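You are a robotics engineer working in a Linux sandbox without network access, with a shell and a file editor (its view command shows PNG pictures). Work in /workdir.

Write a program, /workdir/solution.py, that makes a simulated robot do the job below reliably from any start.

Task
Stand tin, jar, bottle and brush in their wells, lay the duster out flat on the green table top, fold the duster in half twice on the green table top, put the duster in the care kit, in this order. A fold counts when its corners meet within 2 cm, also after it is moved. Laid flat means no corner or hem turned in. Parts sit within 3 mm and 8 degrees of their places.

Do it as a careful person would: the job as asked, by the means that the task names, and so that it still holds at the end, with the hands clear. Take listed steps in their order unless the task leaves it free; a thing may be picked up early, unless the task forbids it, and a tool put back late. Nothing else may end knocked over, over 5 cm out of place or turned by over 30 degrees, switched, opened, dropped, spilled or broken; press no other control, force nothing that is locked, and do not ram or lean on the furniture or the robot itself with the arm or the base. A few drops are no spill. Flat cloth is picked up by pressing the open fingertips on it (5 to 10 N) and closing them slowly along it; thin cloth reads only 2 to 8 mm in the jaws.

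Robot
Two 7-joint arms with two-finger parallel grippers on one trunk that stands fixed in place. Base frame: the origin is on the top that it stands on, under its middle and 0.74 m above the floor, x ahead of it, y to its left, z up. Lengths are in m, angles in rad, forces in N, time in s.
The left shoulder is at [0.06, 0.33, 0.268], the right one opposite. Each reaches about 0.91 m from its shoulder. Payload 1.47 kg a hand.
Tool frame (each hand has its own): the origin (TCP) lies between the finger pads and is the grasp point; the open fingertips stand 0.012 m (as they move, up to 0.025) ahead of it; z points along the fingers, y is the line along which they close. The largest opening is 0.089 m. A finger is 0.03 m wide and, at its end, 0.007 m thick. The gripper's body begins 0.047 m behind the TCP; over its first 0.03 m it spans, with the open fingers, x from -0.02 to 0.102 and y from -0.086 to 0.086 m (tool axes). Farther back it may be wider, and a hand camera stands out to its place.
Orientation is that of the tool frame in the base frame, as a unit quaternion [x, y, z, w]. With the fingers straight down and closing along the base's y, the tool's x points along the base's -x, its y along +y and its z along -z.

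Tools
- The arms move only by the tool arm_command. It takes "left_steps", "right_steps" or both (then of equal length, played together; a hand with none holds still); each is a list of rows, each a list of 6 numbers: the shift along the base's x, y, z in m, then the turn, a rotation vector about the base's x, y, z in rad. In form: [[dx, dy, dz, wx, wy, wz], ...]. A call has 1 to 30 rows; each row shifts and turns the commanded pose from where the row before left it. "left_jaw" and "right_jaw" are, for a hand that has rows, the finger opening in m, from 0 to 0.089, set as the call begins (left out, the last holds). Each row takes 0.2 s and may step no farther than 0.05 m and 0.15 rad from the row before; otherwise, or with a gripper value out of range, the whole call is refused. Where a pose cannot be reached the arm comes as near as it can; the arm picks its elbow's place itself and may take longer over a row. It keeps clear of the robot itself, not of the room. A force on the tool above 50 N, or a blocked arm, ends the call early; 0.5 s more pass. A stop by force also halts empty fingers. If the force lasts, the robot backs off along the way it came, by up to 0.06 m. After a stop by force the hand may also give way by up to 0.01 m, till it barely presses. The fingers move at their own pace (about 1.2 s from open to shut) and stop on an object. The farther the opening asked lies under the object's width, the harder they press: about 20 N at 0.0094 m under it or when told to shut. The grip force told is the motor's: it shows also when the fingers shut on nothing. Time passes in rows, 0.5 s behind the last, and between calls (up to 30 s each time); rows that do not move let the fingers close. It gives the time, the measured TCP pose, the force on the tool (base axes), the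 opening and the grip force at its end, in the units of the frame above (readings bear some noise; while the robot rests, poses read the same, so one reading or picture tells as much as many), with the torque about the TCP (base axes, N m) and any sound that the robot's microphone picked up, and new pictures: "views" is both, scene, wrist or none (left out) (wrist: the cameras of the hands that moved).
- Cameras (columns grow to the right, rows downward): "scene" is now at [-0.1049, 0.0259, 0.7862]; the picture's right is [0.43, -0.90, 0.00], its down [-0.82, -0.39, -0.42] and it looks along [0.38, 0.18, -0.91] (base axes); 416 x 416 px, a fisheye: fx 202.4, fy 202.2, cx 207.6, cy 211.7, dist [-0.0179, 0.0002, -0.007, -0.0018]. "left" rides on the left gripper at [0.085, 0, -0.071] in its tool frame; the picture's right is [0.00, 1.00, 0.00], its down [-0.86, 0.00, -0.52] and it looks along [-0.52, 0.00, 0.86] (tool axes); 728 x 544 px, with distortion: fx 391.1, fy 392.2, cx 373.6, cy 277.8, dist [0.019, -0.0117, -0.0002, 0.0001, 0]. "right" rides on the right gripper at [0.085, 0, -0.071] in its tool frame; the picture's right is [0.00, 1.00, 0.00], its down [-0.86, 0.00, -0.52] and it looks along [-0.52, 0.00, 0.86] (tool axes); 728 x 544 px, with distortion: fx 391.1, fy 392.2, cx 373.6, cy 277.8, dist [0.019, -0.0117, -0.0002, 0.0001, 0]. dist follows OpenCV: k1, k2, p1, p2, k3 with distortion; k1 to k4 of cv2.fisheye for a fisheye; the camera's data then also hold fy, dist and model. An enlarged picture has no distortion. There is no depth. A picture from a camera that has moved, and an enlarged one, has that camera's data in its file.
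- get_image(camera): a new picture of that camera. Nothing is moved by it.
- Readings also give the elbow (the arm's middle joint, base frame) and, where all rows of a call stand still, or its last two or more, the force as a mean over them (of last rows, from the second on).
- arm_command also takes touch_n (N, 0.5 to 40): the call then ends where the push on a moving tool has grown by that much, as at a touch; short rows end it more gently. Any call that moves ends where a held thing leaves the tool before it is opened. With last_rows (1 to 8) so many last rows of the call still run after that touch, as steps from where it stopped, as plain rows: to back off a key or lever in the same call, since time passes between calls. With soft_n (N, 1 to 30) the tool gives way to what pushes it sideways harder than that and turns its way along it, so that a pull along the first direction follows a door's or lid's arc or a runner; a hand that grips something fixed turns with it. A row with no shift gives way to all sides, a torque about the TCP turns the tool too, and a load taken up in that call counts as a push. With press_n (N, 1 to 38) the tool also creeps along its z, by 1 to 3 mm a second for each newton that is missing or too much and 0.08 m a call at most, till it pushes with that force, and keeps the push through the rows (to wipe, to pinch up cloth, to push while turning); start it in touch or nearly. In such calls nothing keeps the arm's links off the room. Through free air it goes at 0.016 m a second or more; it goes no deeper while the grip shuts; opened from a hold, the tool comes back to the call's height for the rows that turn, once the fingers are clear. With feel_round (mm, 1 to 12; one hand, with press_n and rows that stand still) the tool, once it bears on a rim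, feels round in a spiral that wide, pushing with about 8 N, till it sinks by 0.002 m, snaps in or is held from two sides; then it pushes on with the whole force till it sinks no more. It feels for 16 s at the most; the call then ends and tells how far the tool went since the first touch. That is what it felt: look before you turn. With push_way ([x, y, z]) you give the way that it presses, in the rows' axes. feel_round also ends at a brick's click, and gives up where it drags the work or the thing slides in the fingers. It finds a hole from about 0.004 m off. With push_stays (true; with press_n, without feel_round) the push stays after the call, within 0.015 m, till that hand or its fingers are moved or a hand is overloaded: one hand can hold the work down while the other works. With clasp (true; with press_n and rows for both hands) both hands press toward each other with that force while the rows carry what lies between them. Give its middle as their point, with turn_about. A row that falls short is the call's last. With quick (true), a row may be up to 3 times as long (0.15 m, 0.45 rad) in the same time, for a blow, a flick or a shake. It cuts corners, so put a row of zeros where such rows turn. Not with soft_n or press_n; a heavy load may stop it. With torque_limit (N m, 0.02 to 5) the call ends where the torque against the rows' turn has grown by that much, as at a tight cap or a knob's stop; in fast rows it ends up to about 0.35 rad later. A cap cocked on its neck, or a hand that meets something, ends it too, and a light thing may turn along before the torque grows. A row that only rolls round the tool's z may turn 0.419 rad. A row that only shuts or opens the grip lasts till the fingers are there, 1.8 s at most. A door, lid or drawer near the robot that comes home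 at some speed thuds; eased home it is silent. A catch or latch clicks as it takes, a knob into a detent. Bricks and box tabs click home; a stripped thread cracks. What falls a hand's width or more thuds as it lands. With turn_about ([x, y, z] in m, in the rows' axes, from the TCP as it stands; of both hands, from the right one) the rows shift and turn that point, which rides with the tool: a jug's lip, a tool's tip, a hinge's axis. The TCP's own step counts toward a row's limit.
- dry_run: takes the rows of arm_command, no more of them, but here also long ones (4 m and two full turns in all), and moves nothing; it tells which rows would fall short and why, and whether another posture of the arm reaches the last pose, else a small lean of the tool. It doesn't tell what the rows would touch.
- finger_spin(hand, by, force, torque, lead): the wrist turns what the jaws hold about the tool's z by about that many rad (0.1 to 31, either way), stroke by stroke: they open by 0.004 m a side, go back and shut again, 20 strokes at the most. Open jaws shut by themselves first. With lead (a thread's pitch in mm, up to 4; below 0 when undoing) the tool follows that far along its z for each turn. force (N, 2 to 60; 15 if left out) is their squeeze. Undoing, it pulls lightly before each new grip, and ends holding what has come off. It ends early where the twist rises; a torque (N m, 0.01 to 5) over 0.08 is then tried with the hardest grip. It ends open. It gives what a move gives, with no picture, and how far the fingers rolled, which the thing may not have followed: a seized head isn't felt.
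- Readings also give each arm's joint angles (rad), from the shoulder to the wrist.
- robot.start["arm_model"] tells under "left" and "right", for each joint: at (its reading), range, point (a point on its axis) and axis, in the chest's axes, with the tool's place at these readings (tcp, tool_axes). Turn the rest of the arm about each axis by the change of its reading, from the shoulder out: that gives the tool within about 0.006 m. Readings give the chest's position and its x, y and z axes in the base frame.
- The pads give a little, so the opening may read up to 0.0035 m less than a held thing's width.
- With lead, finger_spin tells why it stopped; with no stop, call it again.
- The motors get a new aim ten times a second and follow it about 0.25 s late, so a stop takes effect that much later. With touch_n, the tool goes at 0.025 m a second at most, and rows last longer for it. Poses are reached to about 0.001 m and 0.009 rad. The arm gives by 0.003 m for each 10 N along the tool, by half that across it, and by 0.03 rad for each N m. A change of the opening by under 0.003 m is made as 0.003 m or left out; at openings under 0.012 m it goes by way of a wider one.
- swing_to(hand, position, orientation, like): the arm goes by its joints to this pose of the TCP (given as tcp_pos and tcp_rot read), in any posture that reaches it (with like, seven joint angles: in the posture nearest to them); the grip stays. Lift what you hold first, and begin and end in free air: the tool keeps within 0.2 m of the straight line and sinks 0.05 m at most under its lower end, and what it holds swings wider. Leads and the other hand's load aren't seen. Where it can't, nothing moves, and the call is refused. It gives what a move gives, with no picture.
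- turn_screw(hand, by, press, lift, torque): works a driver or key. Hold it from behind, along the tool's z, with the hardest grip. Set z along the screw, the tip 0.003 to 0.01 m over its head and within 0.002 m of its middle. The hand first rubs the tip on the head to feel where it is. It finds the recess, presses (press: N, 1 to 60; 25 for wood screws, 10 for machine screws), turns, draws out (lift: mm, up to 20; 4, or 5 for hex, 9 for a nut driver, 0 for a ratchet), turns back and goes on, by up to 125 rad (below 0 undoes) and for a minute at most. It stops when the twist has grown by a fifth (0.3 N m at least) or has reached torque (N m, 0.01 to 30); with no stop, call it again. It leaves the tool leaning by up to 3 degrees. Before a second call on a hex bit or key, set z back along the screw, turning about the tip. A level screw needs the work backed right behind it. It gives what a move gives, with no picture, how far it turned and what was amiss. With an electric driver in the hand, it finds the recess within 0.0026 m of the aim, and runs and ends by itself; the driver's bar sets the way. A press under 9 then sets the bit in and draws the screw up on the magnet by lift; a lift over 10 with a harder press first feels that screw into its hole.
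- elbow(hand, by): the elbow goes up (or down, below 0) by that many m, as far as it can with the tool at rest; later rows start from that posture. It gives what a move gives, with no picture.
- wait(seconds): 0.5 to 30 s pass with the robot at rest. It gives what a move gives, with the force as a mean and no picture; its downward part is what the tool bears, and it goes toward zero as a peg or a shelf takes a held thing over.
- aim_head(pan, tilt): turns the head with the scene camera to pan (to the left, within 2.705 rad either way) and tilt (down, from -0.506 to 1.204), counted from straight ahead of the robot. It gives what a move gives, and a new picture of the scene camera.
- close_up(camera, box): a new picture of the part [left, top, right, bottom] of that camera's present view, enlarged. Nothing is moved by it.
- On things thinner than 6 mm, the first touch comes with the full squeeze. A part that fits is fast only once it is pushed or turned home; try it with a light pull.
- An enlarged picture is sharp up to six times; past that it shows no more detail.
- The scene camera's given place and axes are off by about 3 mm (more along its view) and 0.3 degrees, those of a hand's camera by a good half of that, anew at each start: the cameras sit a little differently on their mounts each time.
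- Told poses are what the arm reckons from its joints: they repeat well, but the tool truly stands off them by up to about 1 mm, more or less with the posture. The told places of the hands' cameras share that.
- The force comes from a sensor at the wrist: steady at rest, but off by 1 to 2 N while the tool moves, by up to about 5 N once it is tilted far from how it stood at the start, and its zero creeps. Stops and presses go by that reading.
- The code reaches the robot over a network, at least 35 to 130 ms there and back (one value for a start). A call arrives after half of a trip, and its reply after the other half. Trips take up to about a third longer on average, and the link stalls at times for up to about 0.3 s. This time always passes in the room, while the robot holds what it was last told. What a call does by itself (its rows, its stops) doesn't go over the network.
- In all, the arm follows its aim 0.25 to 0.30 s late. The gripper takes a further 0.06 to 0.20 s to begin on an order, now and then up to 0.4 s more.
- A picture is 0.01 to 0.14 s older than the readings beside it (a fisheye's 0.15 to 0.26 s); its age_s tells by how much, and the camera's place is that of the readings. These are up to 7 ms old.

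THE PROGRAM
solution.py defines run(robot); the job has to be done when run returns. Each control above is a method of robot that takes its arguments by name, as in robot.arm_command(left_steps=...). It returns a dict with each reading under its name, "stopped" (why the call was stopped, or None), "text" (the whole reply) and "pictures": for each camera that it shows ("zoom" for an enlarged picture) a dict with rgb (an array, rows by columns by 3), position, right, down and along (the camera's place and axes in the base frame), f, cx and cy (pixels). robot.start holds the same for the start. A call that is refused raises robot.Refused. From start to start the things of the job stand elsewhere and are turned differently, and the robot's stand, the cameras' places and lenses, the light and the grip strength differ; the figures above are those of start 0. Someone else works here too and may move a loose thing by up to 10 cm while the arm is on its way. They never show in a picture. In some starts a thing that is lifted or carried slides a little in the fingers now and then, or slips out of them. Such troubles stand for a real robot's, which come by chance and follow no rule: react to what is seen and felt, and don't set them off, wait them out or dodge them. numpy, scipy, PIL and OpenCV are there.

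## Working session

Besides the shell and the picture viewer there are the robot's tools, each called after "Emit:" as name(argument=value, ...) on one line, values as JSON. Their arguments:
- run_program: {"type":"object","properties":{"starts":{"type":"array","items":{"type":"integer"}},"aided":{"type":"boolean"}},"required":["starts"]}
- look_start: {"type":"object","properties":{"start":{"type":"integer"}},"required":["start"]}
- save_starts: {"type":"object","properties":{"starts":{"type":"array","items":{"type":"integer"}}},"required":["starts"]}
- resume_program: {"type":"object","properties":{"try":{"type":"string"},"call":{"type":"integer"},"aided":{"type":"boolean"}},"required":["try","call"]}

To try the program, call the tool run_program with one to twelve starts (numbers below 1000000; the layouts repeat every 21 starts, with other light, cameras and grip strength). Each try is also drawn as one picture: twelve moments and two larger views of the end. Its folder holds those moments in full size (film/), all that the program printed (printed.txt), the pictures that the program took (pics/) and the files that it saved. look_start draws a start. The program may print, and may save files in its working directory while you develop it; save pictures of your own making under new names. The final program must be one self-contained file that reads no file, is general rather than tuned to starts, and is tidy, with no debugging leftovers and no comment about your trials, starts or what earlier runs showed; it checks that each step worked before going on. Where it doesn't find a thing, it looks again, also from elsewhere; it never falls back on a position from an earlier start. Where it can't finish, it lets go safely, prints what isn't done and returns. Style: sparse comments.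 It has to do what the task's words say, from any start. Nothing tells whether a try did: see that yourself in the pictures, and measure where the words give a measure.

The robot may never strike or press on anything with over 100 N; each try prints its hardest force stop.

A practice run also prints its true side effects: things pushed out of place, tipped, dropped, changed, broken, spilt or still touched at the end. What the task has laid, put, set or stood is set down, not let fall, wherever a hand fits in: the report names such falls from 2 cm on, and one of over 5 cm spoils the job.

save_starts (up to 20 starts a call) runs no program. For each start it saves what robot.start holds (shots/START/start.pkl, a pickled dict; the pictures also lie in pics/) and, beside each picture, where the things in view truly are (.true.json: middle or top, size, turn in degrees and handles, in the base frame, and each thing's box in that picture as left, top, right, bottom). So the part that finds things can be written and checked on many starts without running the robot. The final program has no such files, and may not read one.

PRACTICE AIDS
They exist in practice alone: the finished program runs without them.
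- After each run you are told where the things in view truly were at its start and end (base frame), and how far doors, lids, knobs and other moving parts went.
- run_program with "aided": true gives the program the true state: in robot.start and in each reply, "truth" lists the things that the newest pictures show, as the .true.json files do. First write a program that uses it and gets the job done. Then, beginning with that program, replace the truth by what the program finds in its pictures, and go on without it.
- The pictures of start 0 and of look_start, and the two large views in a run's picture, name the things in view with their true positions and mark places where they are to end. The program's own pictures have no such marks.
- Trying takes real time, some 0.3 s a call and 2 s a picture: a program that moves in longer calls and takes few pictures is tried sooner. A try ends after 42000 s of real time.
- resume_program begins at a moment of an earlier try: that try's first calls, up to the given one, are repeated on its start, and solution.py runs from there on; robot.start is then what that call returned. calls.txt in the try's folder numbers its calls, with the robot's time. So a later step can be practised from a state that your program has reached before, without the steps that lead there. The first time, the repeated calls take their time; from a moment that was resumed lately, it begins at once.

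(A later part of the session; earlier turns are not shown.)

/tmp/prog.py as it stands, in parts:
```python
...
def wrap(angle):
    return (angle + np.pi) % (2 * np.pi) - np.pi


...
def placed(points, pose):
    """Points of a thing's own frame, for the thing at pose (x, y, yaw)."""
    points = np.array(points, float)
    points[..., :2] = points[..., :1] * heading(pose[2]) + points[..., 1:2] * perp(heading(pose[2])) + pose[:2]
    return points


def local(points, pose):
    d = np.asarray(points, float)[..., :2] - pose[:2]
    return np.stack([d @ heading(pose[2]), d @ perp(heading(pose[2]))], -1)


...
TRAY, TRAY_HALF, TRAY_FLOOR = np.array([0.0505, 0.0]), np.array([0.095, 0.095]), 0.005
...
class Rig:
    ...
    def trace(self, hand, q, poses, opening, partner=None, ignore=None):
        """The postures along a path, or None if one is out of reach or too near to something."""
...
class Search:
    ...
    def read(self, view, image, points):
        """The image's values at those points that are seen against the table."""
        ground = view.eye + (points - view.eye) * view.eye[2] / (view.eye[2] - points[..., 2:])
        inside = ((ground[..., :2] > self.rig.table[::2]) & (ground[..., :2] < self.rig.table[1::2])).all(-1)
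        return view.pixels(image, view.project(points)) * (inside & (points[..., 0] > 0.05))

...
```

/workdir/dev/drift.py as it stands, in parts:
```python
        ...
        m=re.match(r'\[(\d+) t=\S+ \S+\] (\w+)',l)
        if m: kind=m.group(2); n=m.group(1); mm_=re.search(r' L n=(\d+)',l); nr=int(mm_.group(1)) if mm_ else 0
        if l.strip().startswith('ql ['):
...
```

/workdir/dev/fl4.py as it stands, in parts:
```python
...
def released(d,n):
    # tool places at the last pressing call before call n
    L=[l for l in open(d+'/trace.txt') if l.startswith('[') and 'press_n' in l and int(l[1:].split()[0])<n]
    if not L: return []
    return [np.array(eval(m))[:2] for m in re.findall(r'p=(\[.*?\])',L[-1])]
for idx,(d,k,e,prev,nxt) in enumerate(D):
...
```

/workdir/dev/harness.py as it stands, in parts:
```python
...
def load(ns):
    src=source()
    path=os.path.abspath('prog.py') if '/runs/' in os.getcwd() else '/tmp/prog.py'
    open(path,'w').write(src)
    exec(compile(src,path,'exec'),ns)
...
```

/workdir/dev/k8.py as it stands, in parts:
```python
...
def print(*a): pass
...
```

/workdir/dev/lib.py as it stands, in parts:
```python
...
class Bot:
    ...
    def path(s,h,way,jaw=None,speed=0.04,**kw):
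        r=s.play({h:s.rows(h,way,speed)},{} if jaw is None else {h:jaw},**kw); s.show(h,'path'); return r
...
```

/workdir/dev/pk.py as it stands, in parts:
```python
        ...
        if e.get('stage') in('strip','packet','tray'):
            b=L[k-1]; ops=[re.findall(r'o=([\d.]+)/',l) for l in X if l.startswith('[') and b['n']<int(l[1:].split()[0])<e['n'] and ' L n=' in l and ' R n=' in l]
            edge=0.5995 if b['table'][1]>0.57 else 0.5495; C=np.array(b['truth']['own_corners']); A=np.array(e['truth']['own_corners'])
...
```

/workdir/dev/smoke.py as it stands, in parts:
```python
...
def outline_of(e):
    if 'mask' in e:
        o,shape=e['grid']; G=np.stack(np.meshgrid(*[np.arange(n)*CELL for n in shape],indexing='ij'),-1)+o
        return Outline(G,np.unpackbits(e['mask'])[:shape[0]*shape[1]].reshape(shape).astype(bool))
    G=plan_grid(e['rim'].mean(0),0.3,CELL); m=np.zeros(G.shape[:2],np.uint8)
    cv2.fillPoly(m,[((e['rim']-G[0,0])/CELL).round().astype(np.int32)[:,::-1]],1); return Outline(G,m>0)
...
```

```bash
cd /workdir && cat dev/td.py; python dev/td.py 144; for d in runs/144_*; do echo $d; grep -h "^## " $d/trace.txt | grep -B1 "FLAT" | grep look | cut -c1-220; done
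```

```text
exec(open('/workdir/dev/smoke.py').read().split("if __name__")[0])
for pat in sys.argv[1:]:
  for d in sorted(glob.glob('/workdir/runs/'+pat+'_*')):
    L=pickle.load(open(d+'/log.pkl','rb')) if os.path.exists(d+'/log.pkl') else []; skip=False
    for k,e in enumerate(L):
        if e['area']<0.86*SIDE**2: skip=False; continue
        if skip: continue
        o=outline_of(e); C=np.array(e['truth']['own_corners']); F=o.frame(); S=o.shortfalls(); I=cdist(C[:,:2],F).argmin(1)
        pos=lambda p:'nf'[int(p[0]>o.centre[0])]+'rl'[int(p[1]>o.centre[1])]
        print(d[-3:],f"{e['n']:4d} {o.share:.2f} w{o.widths().min()*1000:.0f}",' | '.join(f"{pos(F[j])} s{S[j]*1000:3.0f} d{norm(F[j]-c[:2])*1000:3.0f} z{c[2]*1000:2.0f}" for c,j in zip(C,I)),e.get('stage',''),e['note'][:40]); skip=e.get('stage')=='flat'
200  359 0.92 w253 nr s -2 d  5 z 8 | nl s 16 d 20 z10 | fl s  1 d 28 z 1 | fr s  1 d  4 z 2   brin
200  392 1.02 w287 nl s -4 d  5 z11 | fl s  3 d  3 z 8 | fr s  4 d  2 z 1 | nr s  3 d  2 z 1 flat  fold
210  216 1.01 w287 nr s  0 d  3 z 6 | fr s  1 d  9 z19 | fl s  0 d  3 z 1 | nl s  3 d  6 z 2 flat  fold
210  716 0.97 w278 nr s -4 d  8 z12 | fr s  9 d 11 z 2 | fl s -1 d  2 z 1 | nl s  2 d  5 z 5   brin
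210  749 0.99 w279 nr s -4 d  7 z11 | fr s 10 d 10 z 1 | fl s -0 d  2 z 1 | nl s  2 d  5 z 5   brin
210  772 0.98 w275 fl s -1 d  0 z11 | nl s  9 d  9 z 1 | nr s  0 d  3 z 1 | fr s  0 d  3 z 7   brin
210  794 1.01 w285 fl s -2 d  0 z11 | nl s  9 d  8 z 1 | nr s  2 d  2 z 1 | fr s  1 d  2 z 5 flat  fold
213  573 0.98 w270 fr s  1 d  7 z 8 | fl s  3 d  2 z 1 | nl s  5 d  3 z 1 | nr s 19 d 18 z 1   brin
213  606 1.01 w284 fl s  1 d  5 z 7 | nl s  4 d  2 z 1 | nr s  2 d  1 z 1 | fr s  8 d  4 z 1   brin
213  628 1.01 w286 nr s  2 d  4 z 8 | fr s  2 d  3 z 1 | fl s  4 d  1 z 1 | nl s  7 d  5 z 1 flat  fold [rm was block]
214  375 0.90 w249 nr s  8 d  6 z 1 | nl s  8 d 11 z 1 | fl s  2 d 34 z 1 | fr s  4 d  2 z 1   brin
214  412 1.02 w287 nl s  7 d  9 z 1 | fl s  4 d  3 z 1 | fr s  1 d  1 z 5 | nr s  4 d  2 z 1   brin
214  449 1.04 w291 fr s  6 d  6 z 1 | nr s  3 d  2 z 1 | nl s  2 d  2 z 4 | fl s  4 d  2 z 1   brin
214  466 1.01 w282 nr s  9 d  9 z 1 | nl s  4 d  4 z 1 | fl s  2 d  3 z 3 | fr s  3 d  0 z 1 flat  fold
216  616 0.90 w257 nl s -1 d  8 z 1 | fl s -1 d  2 z12 | fr s  2 d 30 z 1 | nr s  2 d 22 z 1   brin
216  644 1.01 w284 nr s  0 d  3 z 1 | nl s -1 d  2 z10 | fl s  3 d  1 z 1 | fr s 11 d 16 z 7   brin
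216  672 1.02 w284 fl s  1 d  6 z 1 | fr s -1 d  3 z10 | nr s  3 d  3 z 2 | nl s 10 d 10 z 7 flat  fold
217  242 1.00 w272 nr s  4 d  2 z 1 | nl s 20 d 45 z 1 | fl s  2 d  5 z 2 | fr s  3 d  1 z 1   brin
217  274 1.02 w287 fl s  1 d  4 z 1 | fr s  8 d  9 z 1 | nr s  2 d  5 z 1 | nl s  4 d  4 z 1   brin
217  298 1.02 w284 nr s  0 d  1 z 1 | nl s  9 d  9 z 1 | fl s  3 d  2 z 1 | fr s  3 d  2 z 1 flat  fold
217  896 0.96 w269 fr s  2 d  1 z 6 | fl s 10 d 12 z11 | nl s  3 d 12 z13 | nr s -9 d  9 z 6   brin [rm was block]
217  931 0.86 w240 nl s -0 d  3 z 5 | nr s  9 d 14 z13 | fr s  1 d 23 z-42 | fl s  6 d  2 z-39  
219  576 1.00 w283 fr s  5 d  3 z 1 | nr s -2 d  3 z 8 | nl s  4 d 11 z15 | fl s  3 d 10 z14 flat  fold
222  326 0.93 w259 fr s 10 d  6 z 1 | fl s  7 d 14 z19 | nl s -4 d 38 z 1 | nr s  4 d  9 z14   brin
222  356 1.02 w286 nr s  5 d  6 z 1 | fr s  5 d  8 z19 | fl s  7 d  6 z 1 | nl s  2 d  9 z14   brin
222  375 1.01 w285 fr s  7 d  4 z 1 | fl s  6 d  9 z16 | nl s  6 d  7 z 1 | nr s  4 d  9 z14   brin
222  396 1.03 w287 fr s  6 d  3 z 1 | fl s  5 d  4 z 6 | nl s  7 d  6 z 1 | nr s  3 d  7 z14 flat  fold
222  529 0.96 w274 fl s  1 d  1 z 9 | fr s  2 d  4 z 1 | nr s -3 d  5 z 6 | nl s  1 d 19 z 1   brin
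222  559 1.02 w285 fl s -3 d  3 z 8 | fr s  3 d  1 z 2 | nr s -2 d  4 z 7 | nl s -3 d  5 z 1 flat  fold
222  707 0.98 w265 fr s  4 d  6 z 2 | fl s  4 d  6 z 6 | nl s -1 d 26 z 5 | nr s -6 d  7 z10   brin
222  744 1.02 w285 nl s  0 d  6 z 2 | nr s  2 d  4 z 7 | fr s  2 d  2 z 1 | fl s -3 d  3 z10 flat  fold
222  852 0.89 w255 fl s -0 d 32 z 1 | fr s  0 d  5 z 1 | nr s 17 d 27 z21 | nl s 15 d 41 z 2   brin
222  885 0.98 w264 fr s  1 d  3 z 3 | nr s  1 d  3 z 1 | nl s 14 d 22 z21 | fl s  4 d 32 z 2   brin
222  917 1.04 w291 nr s  1 d  3 z 2 | nl s  1 d  1 z 1 | fl s  8 d 14 z21 | fr s  2 d  2 z 1   brin
222  936 1.03 w289 fr s  1 d  2 z 3 | nr s  0 d  3 z 1 | nl s  9 d 16 z21 | fl s  2 d  1 z 1 flat  fold
223  312 0.97 w265 nr s  0 d  5 z 9 | fr s  1 d  3 z 4 | fl s  6 d 11 z17 | nl s 15 d 15 z 2   brin
223  351 1.03 w288 fl s  2 d  2 z 7 | nl s  1 d  2 z 5 | nr s  6 d 13 z16 | fr s  6 d 10 z12   brin
223  370 1.02 w287 fr s -1 d  4 z 8 | fl s  1 d  2 z 4 | nl s  7 d 13 z15 | nr s  9 d 14 z12   brin [rm was block]
223  517 0.97 w266 nr s  5 d  5 z 8 | fr s  0 d  1 z12 | fl s  2 d  5 z15 | nl s  3 d  9 z16   brin
223  557 1.00 w275 fl s  5 d  2 z 5 | nl s -1 d  2 z 9 | nr s  2 d  8 z17 | fr s  2 d  6 z13   brin
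223  592 1.02 w287 fr s  2 d  3 z 4 | fl s  1 d  0 z 6 | nl s  5 d 10 z16 | nr s  3 d  9 z14 flat  fold [rm was block]
224  330 1.00 w278 nr s  6 d  4 z 1 | fr s -1 d  4 z 2 | fl s -4 d 10 z 3 | nl s  6 d  4 z 1 flat  fold
224  860 0.89 w244 nr s  2 d  3 z 8 | nl s 21 d 25 z 1 | fl s -0 d 36 z 4 | fr s  7 d  8 z12   brin
224  888 1.01 w282 nl s -0 d  0 z 8 | fl s 15 d 18 z 1 | fr s  3 d  2 z 1 | nr s  5 d  8 z17   bend
224  898 1.03 w287 nl s  0 d  1 z 8 | fl s 20 d 15 z 1 | fr s  5 d  3 z 1 | nr s  7 d  8 z17   brin
224  928 1.03 w290 nr s  1 d  1 z 8 | nl s 21 d 15 z 1 | fl s  2 d  2 z 1 | fr s  2 d  5 z13   bend
224  939 1.03 w288 nr s -1 d  2 z 7 | nl s 18 d 12 z 1 | fl s  3 d  3 z 1 | fr s  3 d  6 z13  
226  683 0.92 w250 fl s -1 d  7 z 1 | nl s  9 d  8 z 1 | nr s  8 d  4 z 1 | fr s  2 d  9 z 7   brin
226  720 1.00 w278 fr s  7 d  8 z 7 | fl s  4 d  4 z 1 | nl s 10 d  8 z 1 | nr s  7 d 10 z 7   brin
226  761 1.02 w288 nl s  7 d  9 z 8 | nr s  4 d  1 z 1 | fr s  5 d  2 z 1 | fl s  4 d  7 z 5 flat  fold
runs/144_start200
## look n=392 area 1.018 sides [286 289 289 284] 0.98 (array([ 3., -4.,  3.,  4.]), array([288., 287.]), array([292., 296.]))
runs/144_start210
## look n=216 area 1.012 sides [287 290 288 280] 0.97 (array([0., 3., 0., 1.]), array([287., 287.]), array([295., 291.]))
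## look n=794 area 1.008 sides [282 282 291 280] 0.96 (array([-2.,  9.,  2.,  1.]), array([285., 286.]), array([290., 294.]))
runs/144_start213
## look n=628 area 1.010 sides [285 287 285 289] 0.97 (array([4., 7., 2., 2.]), array([286., 288.]), array([292., 292.]))
runs/144_start214
## look n=466 area 1.012 sides [289 279 287 289] 0.97 (array([4., 9., 3., 2.]), array([282., 285.]), array([296., 296.]))
runs/144_start216
## look n=672 area 1.016 sides [278 283 289 289] 0.97 (array([ 1., 10.,  3., -1.]), array([284., 287.]), array([296., 293.]))
runs/144_start217
## look n=298 area 1.017 sides [277 291 289 281] 0.97 (array([9., 0., 3., 3.]), array([284., 287.]), array([295., 293.]))
runs/144_start219
## look n=576 area 0.999 sides [288 281 278 286] 0.94 (array([ 4., -2.,  5.,  3.]), array([283., 285.]), array([288., 294.]))
runs/144_start222
## look n=396 area 1.027 sides [286 289 280 284] 0.99 (array([7., 3., 6., 5.]), array([293., 287.]), array([297., 292.]))
## look n=559 area 1.019 sides [291 288 290 289] 0.99 (array([-3., -3., -2.,  3.]), array([285., 290.]), array([290., 296.]))
## look n=744 area 1.020 sides [278 292 293 290] 0.97 (array([ 0.,  2.,  2., -3.]), array([288., 285.]), array([294., 292.]))
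## look n=936 area 1.035 sides [285 280 292 292] 0.99 (array([2., 9., 0., 1.]), array([291., 289.]), array([296., 295.]))
runs/144_start223
## look n=592 area 1.025 sides [291 285 288 287] 0.98 (array([1., 5., 3., 2.]), array([287., 293.]), array([291., 296.]))
runs/144_start224
## look n=330 area 0.996 sides [280 284 286 272] 0.94 (array([-4.,  6.,  6., -1.]), array([278., 284.]), array([293., 290.]))
runs/144_start226
## look n=761 area 1.024 sides [286 289 285 289] 0.97 (array([7., 4., 5., 4.]), array([288., 289.]), array([295., 293.]))
runs/144_start229
```

```bash
cd /workdir && cat dev/k7.py; cat dev/smoke.py | head -70; ls runs/144_start214; grep -n "" runs/144_start214/trace.txt | grep -A40 "## pack" | tail -42 | cut -c1-230
```

```text
exec(open('/workdir/dev/smoke.py').read().split("if __name__")[0])
side=0.289; Piece.held=lambda s:True
def check_unmoved(*a): pass
def press(*a,**k): pass
_cp=make_room
def make_room(g,paths):
    n=len(g.robot.log); ok=_cp(g,paths)
    if len(g.robot.log)>n: print('elbow',end=' ')
    if not ok: print('WHY',why(g,[dict(zip(paths,p)) for p in zip(*paths.values())],opening=g.opening(list(paths)[0])))
    return ok
for i in map(int,sys.argv[1:]):
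    t=time.time(); g=kin2(i); g.edges=[0.5485 if i in (1,8,17,19) else 0.5985]; half=[0,0]
    _slide=globals().setdefault('slide0',slide)
    def slide(rig,leg):
        global cur
        A,B=np.array(leg); ok=_slide(rig,leg); print("s"+str(len(A)-2)+"!"*(not ok),end=" "); c=placed(local(cur[:2],A),B); cur=np.r_[c,cur[2]+(B[2]-A[2])*0.965]; return ok
    def overlook(rig,*a):
        view_from_above(rig,np.clip(cur[:2],[0.3,-0.32],[0.5,0.25]),a[0]); return rect(cur[:2],cur[2],np.array(half))
    try:
        cur=np.array([0.4,lane(g),0.05]); half=[side/2,side/2]; fold(g,Piece(g,overlook(g,0.4),0.0,(side,side))); print(i,'F1',end=' ')
        cur=np.r_[g.cloth[0],0]; half=[side/4,side/2]; fold(g,Piece(g,overlook(g,0.4),-np.pi/2,(side,side/2))); print('F2',end=' ')
        cur=np.r_[g.cloth[0],0]; half=[side/4,side/4]; pack(g,Piece(g,overlook(g,0.32),-np.pi/2,(side/2,side/2))); print('packed',end=' ')
    except Retry as e: print(i,e,end=' ')
    print(''.join(g.robot.log).count('m'),''.join(g.robot.log).count('S'),round(time.time()-t),flush=True)
import sys; sys.path.insert(0,'/workdir/dev')
import harness,pickle,glob,time,os,collections,numpy as np
src=open('/workdir/dev/fake.py').read().replace('from fit1 import *','')
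harness.load(globals()); exec(src)
def outline_of(e):
    if 'mask' in e:
        o,shape=e['grid']; G=np.stack(np.meshgrid(*[np.arange(n)*CELL for n in shape],indexing='ij'),-1)+o
        return Outline(G,np.unpackbits(e['mask'])[:shape[0]*shape[1]].reshape(shape).astype(bool))
    G=plan_grid(e['rim'].mean(0),0.3,CELL); m=np.zeros(G.shape[:2],np.uint8)
    cv2.fillPoly(m,[((e['rim']-G[0,0])/CELL).round().astype(np.int32)[:,::-1]],1); return Outline(G,m>0)
def square(c,yaw,half=SIDE/2+0.002):
    G=plan_grid(c,0.25,CELL); return Outline(G,box(half)(local(G,np.r_[c,yaw])))
class Kin2(Kin):
    def out(s):
        r=super().out()
        for h in HANDS: r.update({h+'_opening':max(s.o[h],0.0015),h+'_finger_force':20,h+'_contact_force':[0,0,0]})
        return r
def kin2(i):
    g0=rig_for(i); g=Lookout(Kin2(i)); g.table,g.kit,g.things=g0.table,g0.kit,g0.things; g.table[2]=pickle.load(open('/workdir/viz/tables.pkl','rb'))[i][2]; g.berth=0.008; g.look=lambda cam:None; return g
def logs(pat): return [(int(d.split('start')[-1])%21,e) for d in sorted(glob.glob('/workdir/runs/'+pat)) if glob.glob(d+'/log.pkl') for e in pickle.load(open(d+'/log.pkl','rb'))]
def terms(g,hand,q,opening,partner):
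    arm=g.arms[hand]; upper,lower,tool=arm.spheres(q,opening); moving=np.vstack([upper[5:],lower,tool]); things=list(g.things.values())
    T=dict(wall=g.table[3]-0.005-(moving[:,1]+moving[:,3]).max(),trunk=gap(moving,TRUNK)-0.015,utrunk=gap(upper[5:],TRUNK)-0.032,partner=gap(moving,partner)-0.01,
      arms=gap(lower,partner[:ARM_BEADS])-0.018,elbows=min(gap(upper[11:],partner),gap(moving,partner[11:15]))-0.044,tool_arm=gap(tool,partner[:ARM_BEADS])-0.03,arm_tool=gap(moving[:-len(tool)],partner[ARM_BEADS:])-0.03,self=gap(np.vstack([lower[3:],tool]),upper[:9])-0.01,
      slack=(arm.slack(q)-0.04)/10,far=g.table[1]+0.19-(tool[:,0]+tool[:,3]).max(),things=gap(tool,np.vstack(things))-0.004 if things else 1,lthings=gap(lower,np.vstack(things))-0.02 if things else 1,rear=(moving[:,0]-moving[:,3]).min()+ELBOW_ROOM[hand],
      ground=(tool[:,2]-tool[:,3]*0.9-g.ground(tool)).min()+0.002,low=(lower[:,2]-lower[:,3]-g.ground(lower)).min()-0.006)
    k=min(T,key=T.get); return k,round(float(T[k]),3)
def why(g,stops,q=None,opening=0.01,start=None):
    q=dict(q or {h:g.joints(h) for h in HANDS}); paths=together(start or {h:g.aims[h] for h in stops[0]},*stops); worst=(1,)
    for n,poses in enumerate(zip(*paths.values())):
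        for h,pose in zip(paths,poses):
            q[h]=g.arms[h].advance(q[h],*pose)
            if q[h] is None: return ('unreachable',h,n,pose[0].round(3),worst)
        for h in paths:
            k,v=terms(g,h,q[h],opening,g.body(other(h),q[other(h)],opening)); worst=min(worst,(v,k,h,n,tuple(paths[h][n][0].round(3).tolist()),q[h].round(1).tolist() if k=='slack' else ''))
    return worst
def hem(o,n): return sorted(o.corners,key=lambda c:-c.point@np.array(n))[:2]
def why1(g,e):
    out=[]; arm=g.arms[e.hand]
    for q in g.postures(e.hand,*e.poses[0],e.jaw,NOBODY):
        sw=arm.swivel(q); res='ok'
        for k in range(1,len(e.poses)):
            for pose in line(e.poses[k-1],e.poses[k]):
                q=arm.advance(q,*pose)
                if q is None: res=f'unreach@{k}'; break
                n,v=terms(g,e.hand,q,e.jaw if k<3 else 0.01,NOBODY)
                if v<0: res=f'{n}@{k}'+(str(np.argmin(np.minimum(q-arm.limits[:,0],arm.limits[:,1]-q))) if n=='slack' else ''); break
                if e.hand=='left' and not(abs(q[1])>0.25 and q[3]<2.84+0.4*np.clip(abs(q[1])-0.3,0,0.3)): res=f'q@{k}{q[[0,1,3]].round(1)}'; break
            if res!='ok': break
        out.append(f'{sw:.1f}:{res}')
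    return ' '.join(out[:3])
def rect(c,yaw,half):
    G=plan_grid(c,0.25,CELL); return Outline(G,box(half)(local(G,np.r_[c,yaw])))
if __name__=='__main__':
    L=iter([e for i,e in logs('049_start4')][:8]+[logs('058_start4')[1][1]])
    def overlook(rig,*a):
        o=outline_of(next(L)); print('look',round(o.area/SIDE**2,2),(o.shortfalls()*1000).round()); return o
    t=time.time()
    try: flatten(kin2(4))
    except StopIteration: print('end')
    print(time.time()-t)
calls.txt
film
film.png
log.pkl
pics
printed.txt
rec
solution.py
trace.txt
1405:## packet+ 6/10 [[4,-1,10],[-2,-2,1],[-3,0,2],[1,1,5]] top 0.016
1406:## pack n= 569
1407:[570 t=1152.4 2418s] arm_command {'left_jaw': 0.08} L n=8 p=[0.384, 0.0889, 0.1892] F=[1.2, -0.7, -0.1] o=0.08/0.0
1408:      ql [-0.054, -0.34, 0.644, 2.471, 0.361, 0.831, -0.609]
1409:[571 t=1153.6 2419s] elbow {'by': -0.0193} L n=0 p=[0.3841, 0.0888, 0.1895] F=[1.2, -0.9, 0.0] o=0.08/0.0
1410:      ql [-0.4, -0.48, 0.955, 2.454, 0.588, 0.913, -0.778]
1411:[572 t=1154.7 2419s] arm_command {} L n=2 p=[0.391, 0.0886, 0.1822] F=[1.0, -0.9, 0.0] o=0.08/0.2
1412:      ql [-0.421, -0.354, 0.976, 2.393, 0.452, 0.925, -0.939]
1413:[573 t=1155.8 2420s] elbow {'by': -0.0235} L n=0 p=[0.3911, 0.0888, 0.1821] F=[1.1, -0.9, -0.1] o=0.08/0.1
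1414:      ql [-0.668, -0.545, 1.169, 2.372, 0.677, 1.033, -1.107]
1415:[574 t=1157.3 2421s] arm_command {} L n=3 p=[0.4025, 0.0895, 0.1702] F=[1.2, -0.9, -0.2] o=0.08/0.0
1416:      ql [-0.771, -0.419, 1.304, 2.306, 0.487, 1.004, -1.326]
1417:[575 t=1158.3 2422s] arm_command {'left_jaw': 0.08} L n=1 p=[0.4024, 0.0894, 0.1385] F=[1.1, -0.9, -0.2] o=0.08/0.1
1418:      ql [-0.866, -0.365, 1.436, 2.351, 0.471, 0.895, -1.304]
1419:[576 t=1159.4 2422s] elbow {'by': -0.027} L n=0 p=[0.4026, 0.0895, 0.1384] F=[1.2, -0.9, 0.1] o=0.08/0.0
1420:      ql [-0.93, -0.564, 1.459, 2.33, 0.686, 0.998, -1.464]
1421:[577 t=1160.4 2423s] arm_command {} L n=2 p=[0.4023, 0.0905, 0.0748] F=[1.1, -1.1, -0.3] o=0.08/0.1
1422:      ql [-1.134, -0.576, 1.737, 2.372, 0.796, 0.843, -1.522]
1423:[578 t=1162.8 2425s] arm_command {'touch_n': 6} L n=5 p=[0.4019, 0.0893, 0.0311] F=[1.2, -0.9, 0.1] o=0.08/0.0
1424:      ql [-1.285, -0.621, 1.936, 2.374, 0.913, 0.752, -1.592]
1425:[579 t=1164.6 2429s] arm_command {'press_n': 5, 'push_way': [0, 0, -1]} L n=5 p=[0.4019, 0.0893, 0.0206] F=[1.3, -0.9, -0.2] o=0.08/0.1
1426:      ql [-1.319, -0.639, 1.981, 2.368, 0.946, 0.735, -1.611]
1427:[580 t=1166.3 2434s] arm_command {'press_n': 5, 'push_way': [0, 0, -1]} L n=5 p=[0.4028, 0.089, 0.0179] F=[0.6, -0.1, 5.2] o=0.0807/2.4
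1428:      ql [-1.335, -0.644, 1.995, 2.363, 0.955, 0.735, -1.618]
1429:[581 t=1168.0 2441s] arm_command {'press_n': 5, 'push_way': [0, 0, -1]} L n=5 p=[0.4027, 0.089, 0.0179] F=[0.6, -0.1, 5.1] o=0.0807/1.7
1430:      ql [-1.335, -0.644, 1.995, 2.363, 0.955, 0.735, -1.618]
1431:[582 t=1173.2 2465s] arm_command {'press_n': 5, 'push_way': [0, 0, -1]} L n=23 p=[0.5475, 0.0954, 0.018] F=[-0.2, -1.1, 5.3] o=0.0805/1.8
1432:      ql [-1.728, -1.044, 1.979, 1.862, 1.122, 1.08, -0.178]
1433:[583 t=1174.9 2468s] arm_command {} L n=4 p=[0.5476, 0.0969, 0.0777] F=[1.4, -0.8, -0.3] o=0.08/0.2
1434:      ql [-1.67, -0.967, 1.866, 1.862, 1.021, 1.162, -0.129]
1435:[584 t=1176.6 2469s] arm_command {'left_jaw': 0.089} L n=5 p=[0.4747, 0.1001, 0.2032] F=[1.3, -1.4, -0.5] o=0.0888/0.1
1436:      ql [-0.984, -0.918, 1.339, 2.274, 0.965, 0.998, -0.112]
1437:[585 t=1177.7 2470s] elbow {'by': 0.0334} L n=0 p=[0.475, 0.0993, 0.2023] F=[1.2, -0.8, -0.3] o=0.0888/0.2
1438:      ql [-0.941, -0.766, 1.353, 2.286, 0.822, 0.89, -0.021]
1439:[586 t=1179.3 2470s] arm_command {} L n=1 p=[0.452, 0.0997, 0.2215] F=[1.3, -0.9, -0.3] o=0.0888/0.0
1440:      ql [-0.749, -0.857, 1.223, 2.398, 0.855, 0.84, -0.023]
1441:[587 t=None 2471s] get_image {'camera': 'left'}
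1442:      cloth [[0.621, 0.03, 0.004], [0.619, 0.025, -0.008], [0.619, 0.024, -0.003], [0.617, 0.026, 0.0]] open 0.26 top 0.013 {}
1443:## look n=587 area 0.265 sides [146 145 146 139] 0.26 
1444:[588 t=1184.9 2478s] arm_command {'left_jaw': 0.088} L n=2 p=[0.4642, 0.1061, 0.2175] F=[1.1, -1.0, -0.3] o=0.0888/0.0
1445:      ql [-0.902, -0.927, 1.314, 2.279, 0.766, 0.967, 0.246]
1446:[589 t=1186.0 2479s] elbow {'by': 0.0338} L n=0 p=[0.4643, 0.1057, 0.2175] F=[1.1, -0.9, -0.2] o=0.0888/0.0
```

```bash
cd /workdir && cat > dev/pb.py <<'EOF'
exec(open('/workdir/dev/smoke.py').read().split("if __name__")[0])
import re
mm=lambda v:str((np.array(v)*1000).round().astype(int).tolist()).replace(' ','')
for pat in sys.argv[1:]:
  for d in sorted(glob.glob('/workdir/runs/'+pat+'_*')):
    L=pickle.load(open(d+'/log.pkl','rb')) if os.path.exists(d+'/log.pkl') else []; X=open(d+'/trace.txt').read().split('\n')
    for k,e in enumerate(L):
        if e.get('stage')=='tray' or ' tray' in e['note']:
            b=L[k-1]; two=[l for l in X if l.startswith('[') and b['n']<int(l[1:].split()[0])<e['n'] and ' L n=' in l and ' R n=' in l]
            o=outline_of(e); there=np.r_[placed(TRAY,e['kit']),wrap(4*e['kit'][2])/4]; R=local(o.rim,there); C=local(np.array(e['truth']['own_corners'])[:,:2],there)
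            ops=re.findall(r'o=([\d.]+)/',two[1]); P=[local(np.array(eval(p))[:2],there).tolist()+[eval(p)[2]] for p in re.findall(r'p=(\[.*?\])',two[-2])]
            print(d[-12:],'fill',round(o.area/0.1445**2,2),'x',mm([np.percentile(R[:,0],12),np.percentile(R[:,0],88)]),'corners',mm(C.mean(0)),'top',e['truth']['top_z'],'ops',ops,re.findall(r'o=([\d.]+)/',two[-2]),'tray',there.round(2),mm(P),[re.findall(r'L n=(\d+)',l)[0] for l in two])
EOF
python dev/pb.py 137 138 139 140 141 142 143 144
```

```text
Traceback (most recent call last):
  File "/workdir/dev/pb.py", line 11, in <module>
    ops=re.findall(r'o=([\d.]+)/',two[1]); P=[local(np.array(eval(p))[:2],there).tolist()+[eval(p)[2]] for p in re.findall(r'p=(\[.*?\])',two[-2])]
                                  ~~~^^^
IndexError: list index out of range
```

```bash
cd /workdir && sed -i "s/^            o=outline_of(e); there/            if len(two)<2: continue\n            o=outline_of(e); there/" dev/pb.py && python dev/pb.py 137 138 139 140 141 142 143 144
```

```text
140_start171 fill 1.05 x [-57,87] corners [79,-68] top 0.024 ops ['0.0032', '0.0029'] ['0.0032', '0.0032'] tray [ 0.48 -0.23 -0.01] [[76,53,47],[71,-56,44]] ['4', '3', '30', '10', '8', '22', '8']
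140_start171 fill 0.92 x [-88,48] corners [-77,-74] top 0.031 ops ['0.0036', '0.0032'] ['0.004', '0.0032'] tray [ 0.48 -0.23 -0.01] [[-73,55,46],[-66,-52,48]] ['4', '3', '30', '30', '8', '1', '1', '8']
140_start174 fill 1.04 x [-54,89] corners [73,-74] top 0.039 ops ['0.0076', '0.0032'] ['0.0076', '0.0032'] tray [ 0.46 -0.17 -0.02] [[74,54,44],[72,-54,45]] ['4', '3', '30', '9', '7', '1', '19', '8']
140_start177 fill 1.0 x [-56,86] corners [79,-72] top 0.031 ops ['0.0088', '0.0029'] ['0.0031', '0.0031'] tray [ 0.46 -0.17 -0.09] [[74,57,46],[76,-56,45]] ['4', '3', '30', '8', '8', '1', '18', '8']
140_start178 fill 1.04 x [-58,90] corners [85,-77] top 0.027 ops ['0.0028', '0.0028'] ['0.0024', '0.0032'] tray [ 0.43 -0.31 -0.14] [[72,56,46],[78,-55,47]] ['4', '3', '30', '9', '10', '1', '5', '20', '8']
141_start190 fill 0.82 x [-70,64] corners [-46,-25] top 0.063 ops ['0.0101', '0.0023'] ['0.0021', '0.0023'] tray [ 0.4  -0.15  0.06] [[-53,55,44],[-62,-51,46]] ['4', '3', '30', '15', '7', '8', '1', '7', '8']
141_start191 fill 1.03 x [-68,76] corners [75,-69] top 0.018 ops ['0.0076', '0.0037'] ['0.0037', '0.0028'] tray [ 0.45 -0.16 -0.02] [[59,53,45],[64,-53,45]] ['4', '3', '30', '7', '8', '1', '1', '19', '8']
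141_start194 fill 0.84 x [-47,75] corners [67,-66] top 0.038 ops ['0.0035', '0.0045'] ['0.0035', '0.0032'] tray [ 0.45 -0.1   0.11] [[64,55,44],[54,-56,45]] ['4', '3', '30', '7', '7', '24', '8']
141_start197 fill 1.02 x [-66,75] corners [65,-69] top 0.034 ops ['0.0092', '0.003'] ['0.0037', '0.003'] tray [ 0.4  -0.09  0.03] [[58,58,44],[61,-55,44]] ['4', '2', '30', '3', '2', '16', '1', '2', '1', '13', '8']
141_start199 fill 1.0 x [-63,82] corners [74,-71] top 0.034 ops ['0.0108', '0.0031'] ['0.0036', '0.0031'] tray [ 0.43 -0.31 -0.14] [[61,49,46],[60,-53,44]] ['4', '3', '30', '10', '10', '5', '18', '8']
141_start202 fill 0.95 x [-57,79] corners [69,-64] top 0.033 ops ['0.0035', '0.0032'] ['0.0035', '0.0032'] tray [ 0.45 -0.21  0.05] [[59,56,45],[62,-56,45]] ['4', '2', '30', '9', '7', '1', '22', '8']
141_start204 fill 1.02 x [-70,74] corners [72,-72] top 0.026 ops ['0.0027', '0.0032'] ['0.0027', '0.0032'] tray [ 0.45 -0.16  0.08] [[66,55,45],[58,-56,45]] ['4', '2', '30', '5', '8', '1', '21', '8']
141_start206 fill 0.97 x [-58,81] corners [69,-73] top 0.031 ops ['0.0096', '0.0032'] ['0.0029', '0.0032'] tray [ 0.41 -0.15  0.03] [[58,55,45],[61,-54,44]] ['4', '3', '30', '1', '7', '4', '6', '17', '8']
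141_start207 fill 0.9 x [-48,83] corners [77,-67] top 0.034 ops ['0.0038', '0.0032'] ['0.0035', '0.0032'] tray [ 0.47 -0.14  0.05] [[67,55,45],[58,-57,44]] ['4', '2', '30', '7', '1', '9', '19', '8']
141_start208 fill 1.05 x [-73,76] corners [46,-39] top 0.037 ops ['0.0032', '0.0024'] ['0.0032', '0.0024'] tray [ 0.36 -0.07 -0.01] [[61,53,46],[60,-54,45]] ['4', '2', '30', '2', '2', '1', '17', '4', '10', '8']
141_start209 fill 1.03 x [-67,79] corners [72,-74] top 0.02 ops ['0.004', '0.0032'] ['0.0036', '0.0032'] tray [ 0.44 -0.2   0.  ] [[62,57,44],[66,-58,45]] ['4', '3', '30', '9', '9', '21', '8']
141_start209 fill 1.0 x [-59,83] corners [63,-70] top 0.034 ops ['0.004', '0.0029'] ['0.0036', '0.0029'] tray [ 0.44 -0.2   0.  ] [[58,54,43],[67,-56,45]] ['4', '3', '30', '6', '7', '1', '7', '1', '17', '8']
144_start200 fill 1.05 x [-74,73] corners [65,-72] top 0.03 ops ['0.0032', '0.0032'] ['0.0032', '0.0032'] tray [ 0.46 -0.21 -0.04] [[61,55,46],[61,-57,45]] ['4', '3', '30', '9', '8', '23', '8']
144_start210 fill 0.98 x [-60,78] corners [72,-77] top 0.033 ops ['0.01', '0.0032'] ['0.0032', '0.0032'] tray [ 0.48 -0.22 -0.01] [[59,55,45],[63,-53,45]] ['4', '2', '30', '8', '7', '24', '8']
144_start210 fill 1.06 x [-74,76] corners [59,-68] top 0.029 ops ['0.0095', '0.0027'] ['0.0035', '0.0032'] tray [ 0.48 -0.22 -0.01] [[61,58,45],[61,-57,44]] ['4', '3', '30', '11', '1', '7', '1', '20', '8']
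144_start213 fill 1.02 x [-68,75] corners [71,-70] top 0.022 ops ['0.004', '0.0033'] ['0.0036', '0.0033'] tray [ 0.48 -0.23 -0.01] [[56,57,44],[58,-57,44]] ['4', '3', '30', '11', '7', '1', '21', '8']
144_start214 fill 0.85 x [-44,77] corners [73,-74] top 0.036 ops ['0.0097', '0.0037'] ['0.0032', '0.0032'] tray [ 0.46 -0.19 -0.02] [[66,53,45],[62,-55,45]] ['4', '3', '30', '10', '7', '21', '8']
144_start216 fill 1.0 x [-68,76] corners [70,-71] top 0.031 ops ['0.0112', '0.0035'] ['0.0108', '0.0029'] tray [ 0.46 -0.18 -0.02] [[59,54,44],[66,-54,44]] ['4', '3', '30', '7', '7', '23', '8']
144_start219 fill 0.94 x [-62,77] corners [66,-76] top 0.036 ops ['0.0035', '0.0032'] ['0.0035', '0.0032'] tray [ 0.46 -0.17 -0.09] [[61,59,44],[59,-56,45]] ['4', '3', '30', '10', '9', '18', '8']
144_start222 fill 1.04 x [-68,78] corners [71,-76] top 0.019 ops ['0.004', '0.0032'] ['0.0036', '0.0032'] tray [ 0.46 -0.12  0.07] [[65,56,45],[62,-58,44]] ['4', '3', '30', '6', '7', '23', '8']
144_start223 fill 0.87 x [-40,83] corners [80,-65] top 0.035 ops ['0.0112', '0.0032'] ['0.0032', '0.0032'] tray [ 0.45 -0.21  0.05] [[64,57,45],[62,-58,44]] ['4', '2', '30', '7', '8', '1', '24', '8']
144_start224 fill 0.96 x [-58,81] corners [74,-71] top 0.035 ops ['0.0091', '0.0029'] ['0.0029', '0.0029'] tray [ 0.43 -0.16  0.03] [[57,52,45],[64,-54,44]] ['4', '2', '30', '7', '9', '1', '22', '8']
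144_start226 fill 1.03 x [-60,85] corners [87,-68] top 0.022 ops ['0.0108', '0.0032'] ['0.0032', '0.0032'] tray [ 0.46 -0.14 -0.11] [[64,54,44],[60,-55,45]] ['4', '3', '30', '13', '23', '8']
```

```bash
cd /workdir && for d in runs/144_*; do grep -n -i "block" $d/trace.txt | grep -v "^[0-9]*:## " | sed "s|^|${d: -3} |" | cut -c1-330; done; python dev/pk.py 140 | grep tray
```

```text
217 1944:      > stopped in row 1 (left hand): the arm was blocked (arm near the other arm); the commanded pose is now the measured one
217 2206:      > the left forearm leant on something, up to 54 N | stopped in row 8 (left hand): the arm was blocked (forearm on the other arm); the commanded pose is now the measured one
219 237:      > the right forearm leant on something, up to 57 N | stopped in row 15 (right hand): the arm was blocked (forearm on something outside); the commanded pose is now the measured one
171 tray 3.2/2.9 edge [[25,-3,15],[11,-8,7],[18,3,-4],[15,8,-6]] -> [[6,-7,15],[-11,-10,10],[0,6,8],[4,11,6]] 26
171 tray 3.6/3.2 edge [[22,-1,4],[15,2,-9],[18,2,-6],[23,-2,2]] -> [[-3,-2,13],[4,4,26],[1,3,22],[-2,-5,15]] 16
174 tray 7.6/3.2 edge [[23,-2,15],[10,5,6],[18,-6,5],[22,3,-6]] -> [[8,2,38],[-8,1,33],[-4,-5,39],[6,1,26]] 17
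177 tray 8.8/2.9 edge [[21,-2,-2],[9,-3,2],[17,2,6],[19,4,8]] -> [[5,1,9],[-4,-1,13],[-2,-1,16],[1,2,17]] 10
178 tray 2.8/2.8 edge [[13,-1,-11],[17,3,4],[19,-2,1],[14,2,1]] -> [[7,-2,8],[-1,8,12],[-5,-5,10],[-2,1,9]] 14
```

```bash
cd /workdir && cat src/70_hands.py
```

```text
# ---------------------------------------------------------------- handling cloth

TWISTS = np.pi * np.array([0, -0.25, 0.25, 0.5, 0.75])


def tip_pose(point, R, opening=0.0):
    """The tool pose with the fingertips over a point and their lowest corner at its height."""
    return point + 0.015 * abs(R[2, 0]) * UP - tip_length(opening) * R[:, 2], R


class Errand:
    """One hand's poses for a move on the cloth: over it, just above it, and on with shut fingers.
    The entry is the way that the open fingers take from just above it."""

    def __init__(self, rig, hand, poses, jaw, paired=False, entry=None):
        aside = [0, -0.12 * (paired and hand == "right"), 0]
        self.rig, self.hand, self.jaw = rig, hand, jaw
        self.poses = [(at(poses[0][0] + aside, 0.17), poses[0][1])] + poses
        self.entry = self.poses[:2] + (entry or poses[1:2])

    def suits(self, q):
        """Whether the arm can play the errand from this posture."""
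        rig, hand = self.rig, self.hand
        postures = rig.trace(hand, q, line(*self.entry), self.jaw, NOBODY) and rig.trace(hand, q, line(*self.poses), 0.01, NOBODY)
        if not postures or hand == "right":
            return bool(postures)
        # Near the upright, or with the forearm folded onto the shoulder, the left arm swings its elbow out to the wall.
        _, shoulder, twist, elbow = np.array(postures).T[:4]
        shoulder = np.abs(shoulder) + 5 * rig.leeway
        bend = np.minimum(2.84 + 0.4 * np.clip(shoulder - 0.3, 0, 0.3) + 5 * rig.leeway, 2.755 + 0.7 * np.maximum(1.45 - twist, 0))
        return bool((shoulder > 0.25).all() and (elbow < bend).all())

    def postures(self):
        found = self.rig.postures(self.hand, *self.poses[0], self.jaw, NOBODY)
        return list(itertools.islice(filter(self.suits, found), 3))


def stops_of(errands):
    return [dict(zip((errand.hand for errand in errands), poses)) for poses in zip(*(errand.poses for errand in errands))]


def agree(rig, errands, postures):
    stops, jaw = stops_of(errands), max(errand.jaw for errand in errands)
    return all(rig.trace_both(together(*part), postures, opening, strict=True)
               for part, opening in ((stops[:3], jaw), (stops, 0.01)))


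def rehearse(rig, errands):
    """Postures from which the hands can play their errands together, or None."""
    if not all(errand.postures for errand in errands):
        return None
    if len(errands) == 1:
        rig.park(other(errands[0].hand))
    choices = itertools.product(*([(errand.hand, q) for q in errand.postures] for errand in errands))
    return next((choice for choice in map(dict, choices) if agree(rig, errands, choice)), None)


def get_ready(rig, errands):
    """Bring the empty hands over the cloth, in postures that suit their errands."""
    postures = rehearse(rig, errands)
    if postures is None:
        return False
    if len(errands) == 2:
        rig.park("right")
    for errand, leeway in zip(errands, (0.0, 0.004)):
        def suits(q):
            return errand.suits(q) and rig.eased(leeway, agree, rig, errands, postures | {errand.hand: q})

        if not rig.travel(errand.hand, *errand.poses[0], errand.jaw, suits):
            return False
        postures[errand.hand] = rig.joints(errand.hand)
    play(rig, stops_of(errands)[1], jaws={errand.hand: errand.jaw for errand in errands})
    return True


def make_room(rig, paths):
    """Whether the arms can follow these paths, if need be with an elbow raised or lowered."""
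    if rig.trace_both(paths, give=0.01):
        return True
    for change, hand in itertools.product((0.12, -0.12, 0.25, -0.25), paths):
        arm, q = rig.arms[hand], rig.joints(hand)
        moved = arm.converge(q, *arm.fk(q)[:2], arm.swivel(q) + change, 20) if abs(arm.swivel(q)) > 0.25 else None
        if moved is not None and rig.room(hand, moved, rig.opening(hand)) > -0.005 and rig.trace_both(paths, {hand: moved}, give=0.005):
            rig.set_elbow(hand, moved)
            break
    return rig.trace_both(paths, give=0.01) is not None


def play(rig, *stops, step=0.04, jaws=None, **options):
    paths = together({hand: rig.aims[hand] for hand in stops[0]}, *stops, step=step)
    if not make_room(rig, paths):
        raise Retry("the arms cannot make that move")
    reply = rig.glide(paths, jaws, **options)
    if not reply["stopped"] and any(norm(rig.pose(hand)[0] - path[-1][0]) > 0.02 for hand, path in paths.items()):
        raise Retry("an arm fell short")
    return reply


def nearest(rig, stops):
    return np.argmin([sum(norm(p - rig.aims[hand][0]) for hand, (p, _) in stop.items()) for stop in stops])


def convey(rig, *stops, step=0.03):
    """Play these stops; where one hand loses the cloth, the other takes it on."""
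    for _ in range(3):
        if not play(rig, *stops, step=step)["stopped"]:
            return
        if not any(holding(rig, hand) for hand in stops[0]):
            break
        stops = stops[min(nearest(rig, stops) + 1, len(stops) - 1):]
    raise Retry("the duster slipped from the fingers")


def press(rig, hands, force, **options):
    """Lower the fingers from just above the cloth till they press on it."""
    for _ in range(8):
        before = [rig.pose(hand)[0][2] for hand in hands]
        rig.call("arm_command", **{hand + "_steps": [STILL] * 5 for hand in hands}, press_n=force, push_way=[0, 0, -1], **options)
        if all(z - rig.pose(hand)[0][2] < 0.001 for hand, z in zip(hands, before)):
            return


def descend(rig, stop):
    paths = together({hand: rig.aims[hand] for hand in stop}, stop, step=0.01)
    rig.glide(paths, touch_n=6)
    if max(tips(rig, hand)[2] for hand in stop) > 0.024:
        raise Retry("the fingers do not get down to the duster")


def weak_gaps(rig, hands):
    """For the hands that squeeze weakly, the opening to shut from once more."""
    return {hand: max(0.005, rig.opening(hand) + 0.0035) for hand in hands if rig.state[hand + "_finger_force"] < 12}


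def squeeze(rig, gaps, rows=1, **options):
    """Shut by way of these openings: only a last close from a narrow gap brings the full squeeze."""
    for _ in range(3):
        if gaps:
            rig.set_jaws(gaps, rows, **options)
            rig.set_jaws({hand: 0.0 for hand in gaps}, max(rows - 1, 1), **options)
            gaps = weak_gaps(rig, gaps)


def pinch(rig, hands, force):
    """Gather cloth between the pressing fingers."""
    press(rig, hands, force)
    squeeze(rig, {hand: 0.005 for hand in hands}, 5, press_n=force, push_way=[0, 0, -1])


def take_up(rig, errands, force, tries=3):
    """Go down and pinch; fingers that come up empty try again from a wider gap."""
    for attempt in range(tries):
        stop, jaws = stops_of(errands)[2], {errand.hand: min(errand.jaw + 0.012 * attempt, 0.089) for errand in errands}
        if attempt:
            rig.glide({hand: [(p + 0.008 * UP, R)] for hand, (p, R) in stop.items()})
            rig.set_jaws(jaws)
        descend(rig, stop)
        pinch(rig, list(stop), force + 1.5 * attempt)
        jammed = [hand for hand in stop if rig.opening(hand) > 0.006]
        if jammed:
            rig.glide({hand: [(rig.aims[hand][0] + z * UP, rig.aims[hand][1]) for z in (0.006, 0.012, 0.012, 0.004)] for hand in jammed})
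            weak = [hand for hand in jammed if holding(rig, hand) and rig.state[hand + "_finger_force"] < 12]
            if weak:
                pinch(rig, weak, 3)
        errands = [errand for errand in errands if not holding(rig, errand.hand)]
        if not errands:
            return
    raise Retry("the duster is not between the fingers")


def unpinch(rig, ways, width, force, pull=None):
    """Undo a pinch: press, and part the fingers while each hand follows its way by half of that. A pull takes up slack."""
    press(rig, list(ways), force)
    for jaw in np.linspace(0, width, 1 + round(width / 0.012))[1:]:
        rows = {hand + "_steps": [STILL, [*(jaw - rig.opening(hand)) / 2 * way, 0, 0, 0, 0], STILL] for hand, way in ways.items()}
        rig.call("arm_command", **rows, **{hand + "_jaw": float(jaw) for hand in ways}, press_n=force, push_way=[0, 0, -1])
    if pull is not None:
        rows = {hand + "_steps": [[*(pull + 0.008 * way) / 5, 0, 0, 0, 0]] * 5 for hand, way in ways.items()}
        rig.call("arm_command", **rows, press_n=4, push_way=[0, 0, -1])
    rig.glide({hand: line(rig.aims[hand], (rig.aims[hand][0] + 0.085 * UP, rig.aims[hand][1]), least=6) for hand in ways})


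def sliding(rig, hand, legs, twist, paired):
    """The errand in which a hand's open fingers follow these legs, with the wrist turned by twist."""
    jaw, poses = 0.05 if paired else 0.08, []
    for leg in legs:
        places = [at(placed([0, SIGN[hand] * stop[3] if paired else 0], stop), stop[2] + twist) for stop in leg]
        heights = [(places[0], 0.06)] + [(place, 0.016) for place in places] + [(places[-1], 0.065)]
        poses += [level(rig, hand, at(place, z), place[2], jaw) for place, z in heights]
    return Errand(rig, hand, poses, jaw, paired)


def slide(rig, *legs):
    """Press open fingers on the cloth and push it over the table, anew for each leg. False if the hands cannot.
    A leg is a list of (x, y, yaw) for one hand; for two, each stop also tells how far to either side of it they are."""
    if len(legs[0][0]) == 3:
        choices = ([sliding(rig, hand, legs, quarter * np.pi / 2, False)] for hand in HANDS for quarter in (0, 2, 1, 3))
    else:
        choices = itertools.product(*([sliding(rig, hand, legs, SIGN[hand] * twist, True) for twist in TWISTS] for hand in HANDS))
    errands = next((errands for errands in choices if get_ready(rig, errands)), None)
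    if errands is None:
        return False
    stops = stops_of(errands)[2:]
    for leg in legs:
        (first, *way), lift, stops = stops[:len(leg)], stops[len(leg):len(leg) + 2], stops[len(leg) + 2:]
        descend(rig, first)
        press(rig, list(first), 5)
        start = {hand: rig.aims[hand] for hand in first}
        way = [{hand: (p + (start[hand][0] - first[hand][0]) * UP, R) for hand, (p, R) in stop.items()} for stop in way]
        rig.glide(together(start, *way, step=0.012, turn=0.07, least=3), press_n=5, push_way=[0, 0, -1])
        rig.glide(together({hand: rig.aims[hand] for hand in first}, *lift, least=4))
    return True


def tilt_for(rig, hand, point):
    """How far the fingers should lean away from the shoulder, for the arm to reach this point and leave the other room."""
    tilt = np.interp(rig.arms[hand].reach(point) + 0.3 * max(point[2] - 0.12, 0), [0.17, 0.36, 0.58, 0.85], [-0.65, 0, 0, 0.6])
    return max(tilt, np.interp(point[1] - point[0], [-0.26, -0.19], [0, 0.24])) if hand == "right" and point[1] > 0 else tilt


def pitch_for(rig, hand, point, yaw):
    """As much of that lean as keeps both fingertips at one height."""
    along = np.cos(yaw - rig.arms[hand].bearing(point))
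    return np.clip(tilt_for(rig, hand, point) * along / (0.85 * along ** 2 + 0.15), -0.55, 0.55)


def level(rig, hand, point, yaw, opening=0.0):
    return tip_pose(point, down(yaw, pitch_for(rig, hand, point, yaw)), opening)


def leaning(rig, hand, point, yaw):
    axis = -perp(heading(rig.arms[hand].bearing(point)))
    return tip_pose(point, turned(at(tilt_for(rig, hand, point) * axis, 0.0)) @ down(yaw))


def tips(rig, hand):
    p, R = rig.aims[hand]
    return p + tip_length(0.0) * R[:, 2]


def tighten(rig, safe, most):
    """Draw the hands apart to a span that the cloth surely has, then on till it pulls; gives the span."""
    way = unit(at(tips(rig, "left") - tips(rig, "right"), 0.0))

    def span():
        return norm(tips(rig, "left") - tips(rig, "right"))

    def pull_at(goal):
        stop = {hand: (rig.aims[hand][0] + sign * (goal - span()) / 2 * way, rig.aims[hand][1]) for hand, sign in zip(HANDS, (1, -1))}
        play(rig, stop)
        return (rig.force("right") - rig.force("left")) @ way / 2

    if safe < most - 0.01:
        slack = pull_at(safe - 0.01)
        for goal in np.arange(safe, most, 0.007):
            if pull_at(goal) > slack + 0.9:
                return goal - 0.008
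    return most


def holding(rig, hand, least=0.0004):
    return least < rig.opening(hand) < 0.02


def firm(rig, hand):
    """Whether the fingers squeeze a whole ridge."""
    return 0.0012 < rig.opening(hand) < 0.006 and rig.state[hand + "_finger_force"] > 12


def release(rig):
    """Lower what the fingers may hold, open them and lift them clear."""
    def go(hand, by):
        path = line(rig.aims[hand], (rig.aims[hand][0] + by, rig.aims[hand][1]), step=0.02)
        while path and not rig.trace(hand, rig.joints(hand), path, 0.01):
            path.pop()
        with contextlib.suppress(Retry):
            if path:
                rig.glide({hand: path})

    shut = [hand for hand in HANDS if rig.opening(hand) < 0.025]
    for hand in (hand for hand in shut if holding(rig, hand)):
        go(hand, np.minimum([rig.table[1] - 0.1, 1, 1] - tips(rig, hand), 0) * (tips(rig, hand)[2] > 0.06))
    for hand in shut:
        height, slant = tips(rig, hand)[2], abs(rig.aims[hand][1][2, 1])
        if height > 0.06 and holding(rig, hand) or slant > 0.1 and height < 0.03:
            go(hand, (0.04 - height) * UP)
    if shut:
        rig.set_jaws({hand: 0.04 for hand in shut})
    for hand in HANDS:
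        if tips(rig, hand)[2] < 0.09:
            go(hand, (0.1 - tips(rig, hand)[2]) * UP)
        with contextlib.suppress(Retry):
            rig.get_clear(hand)
```

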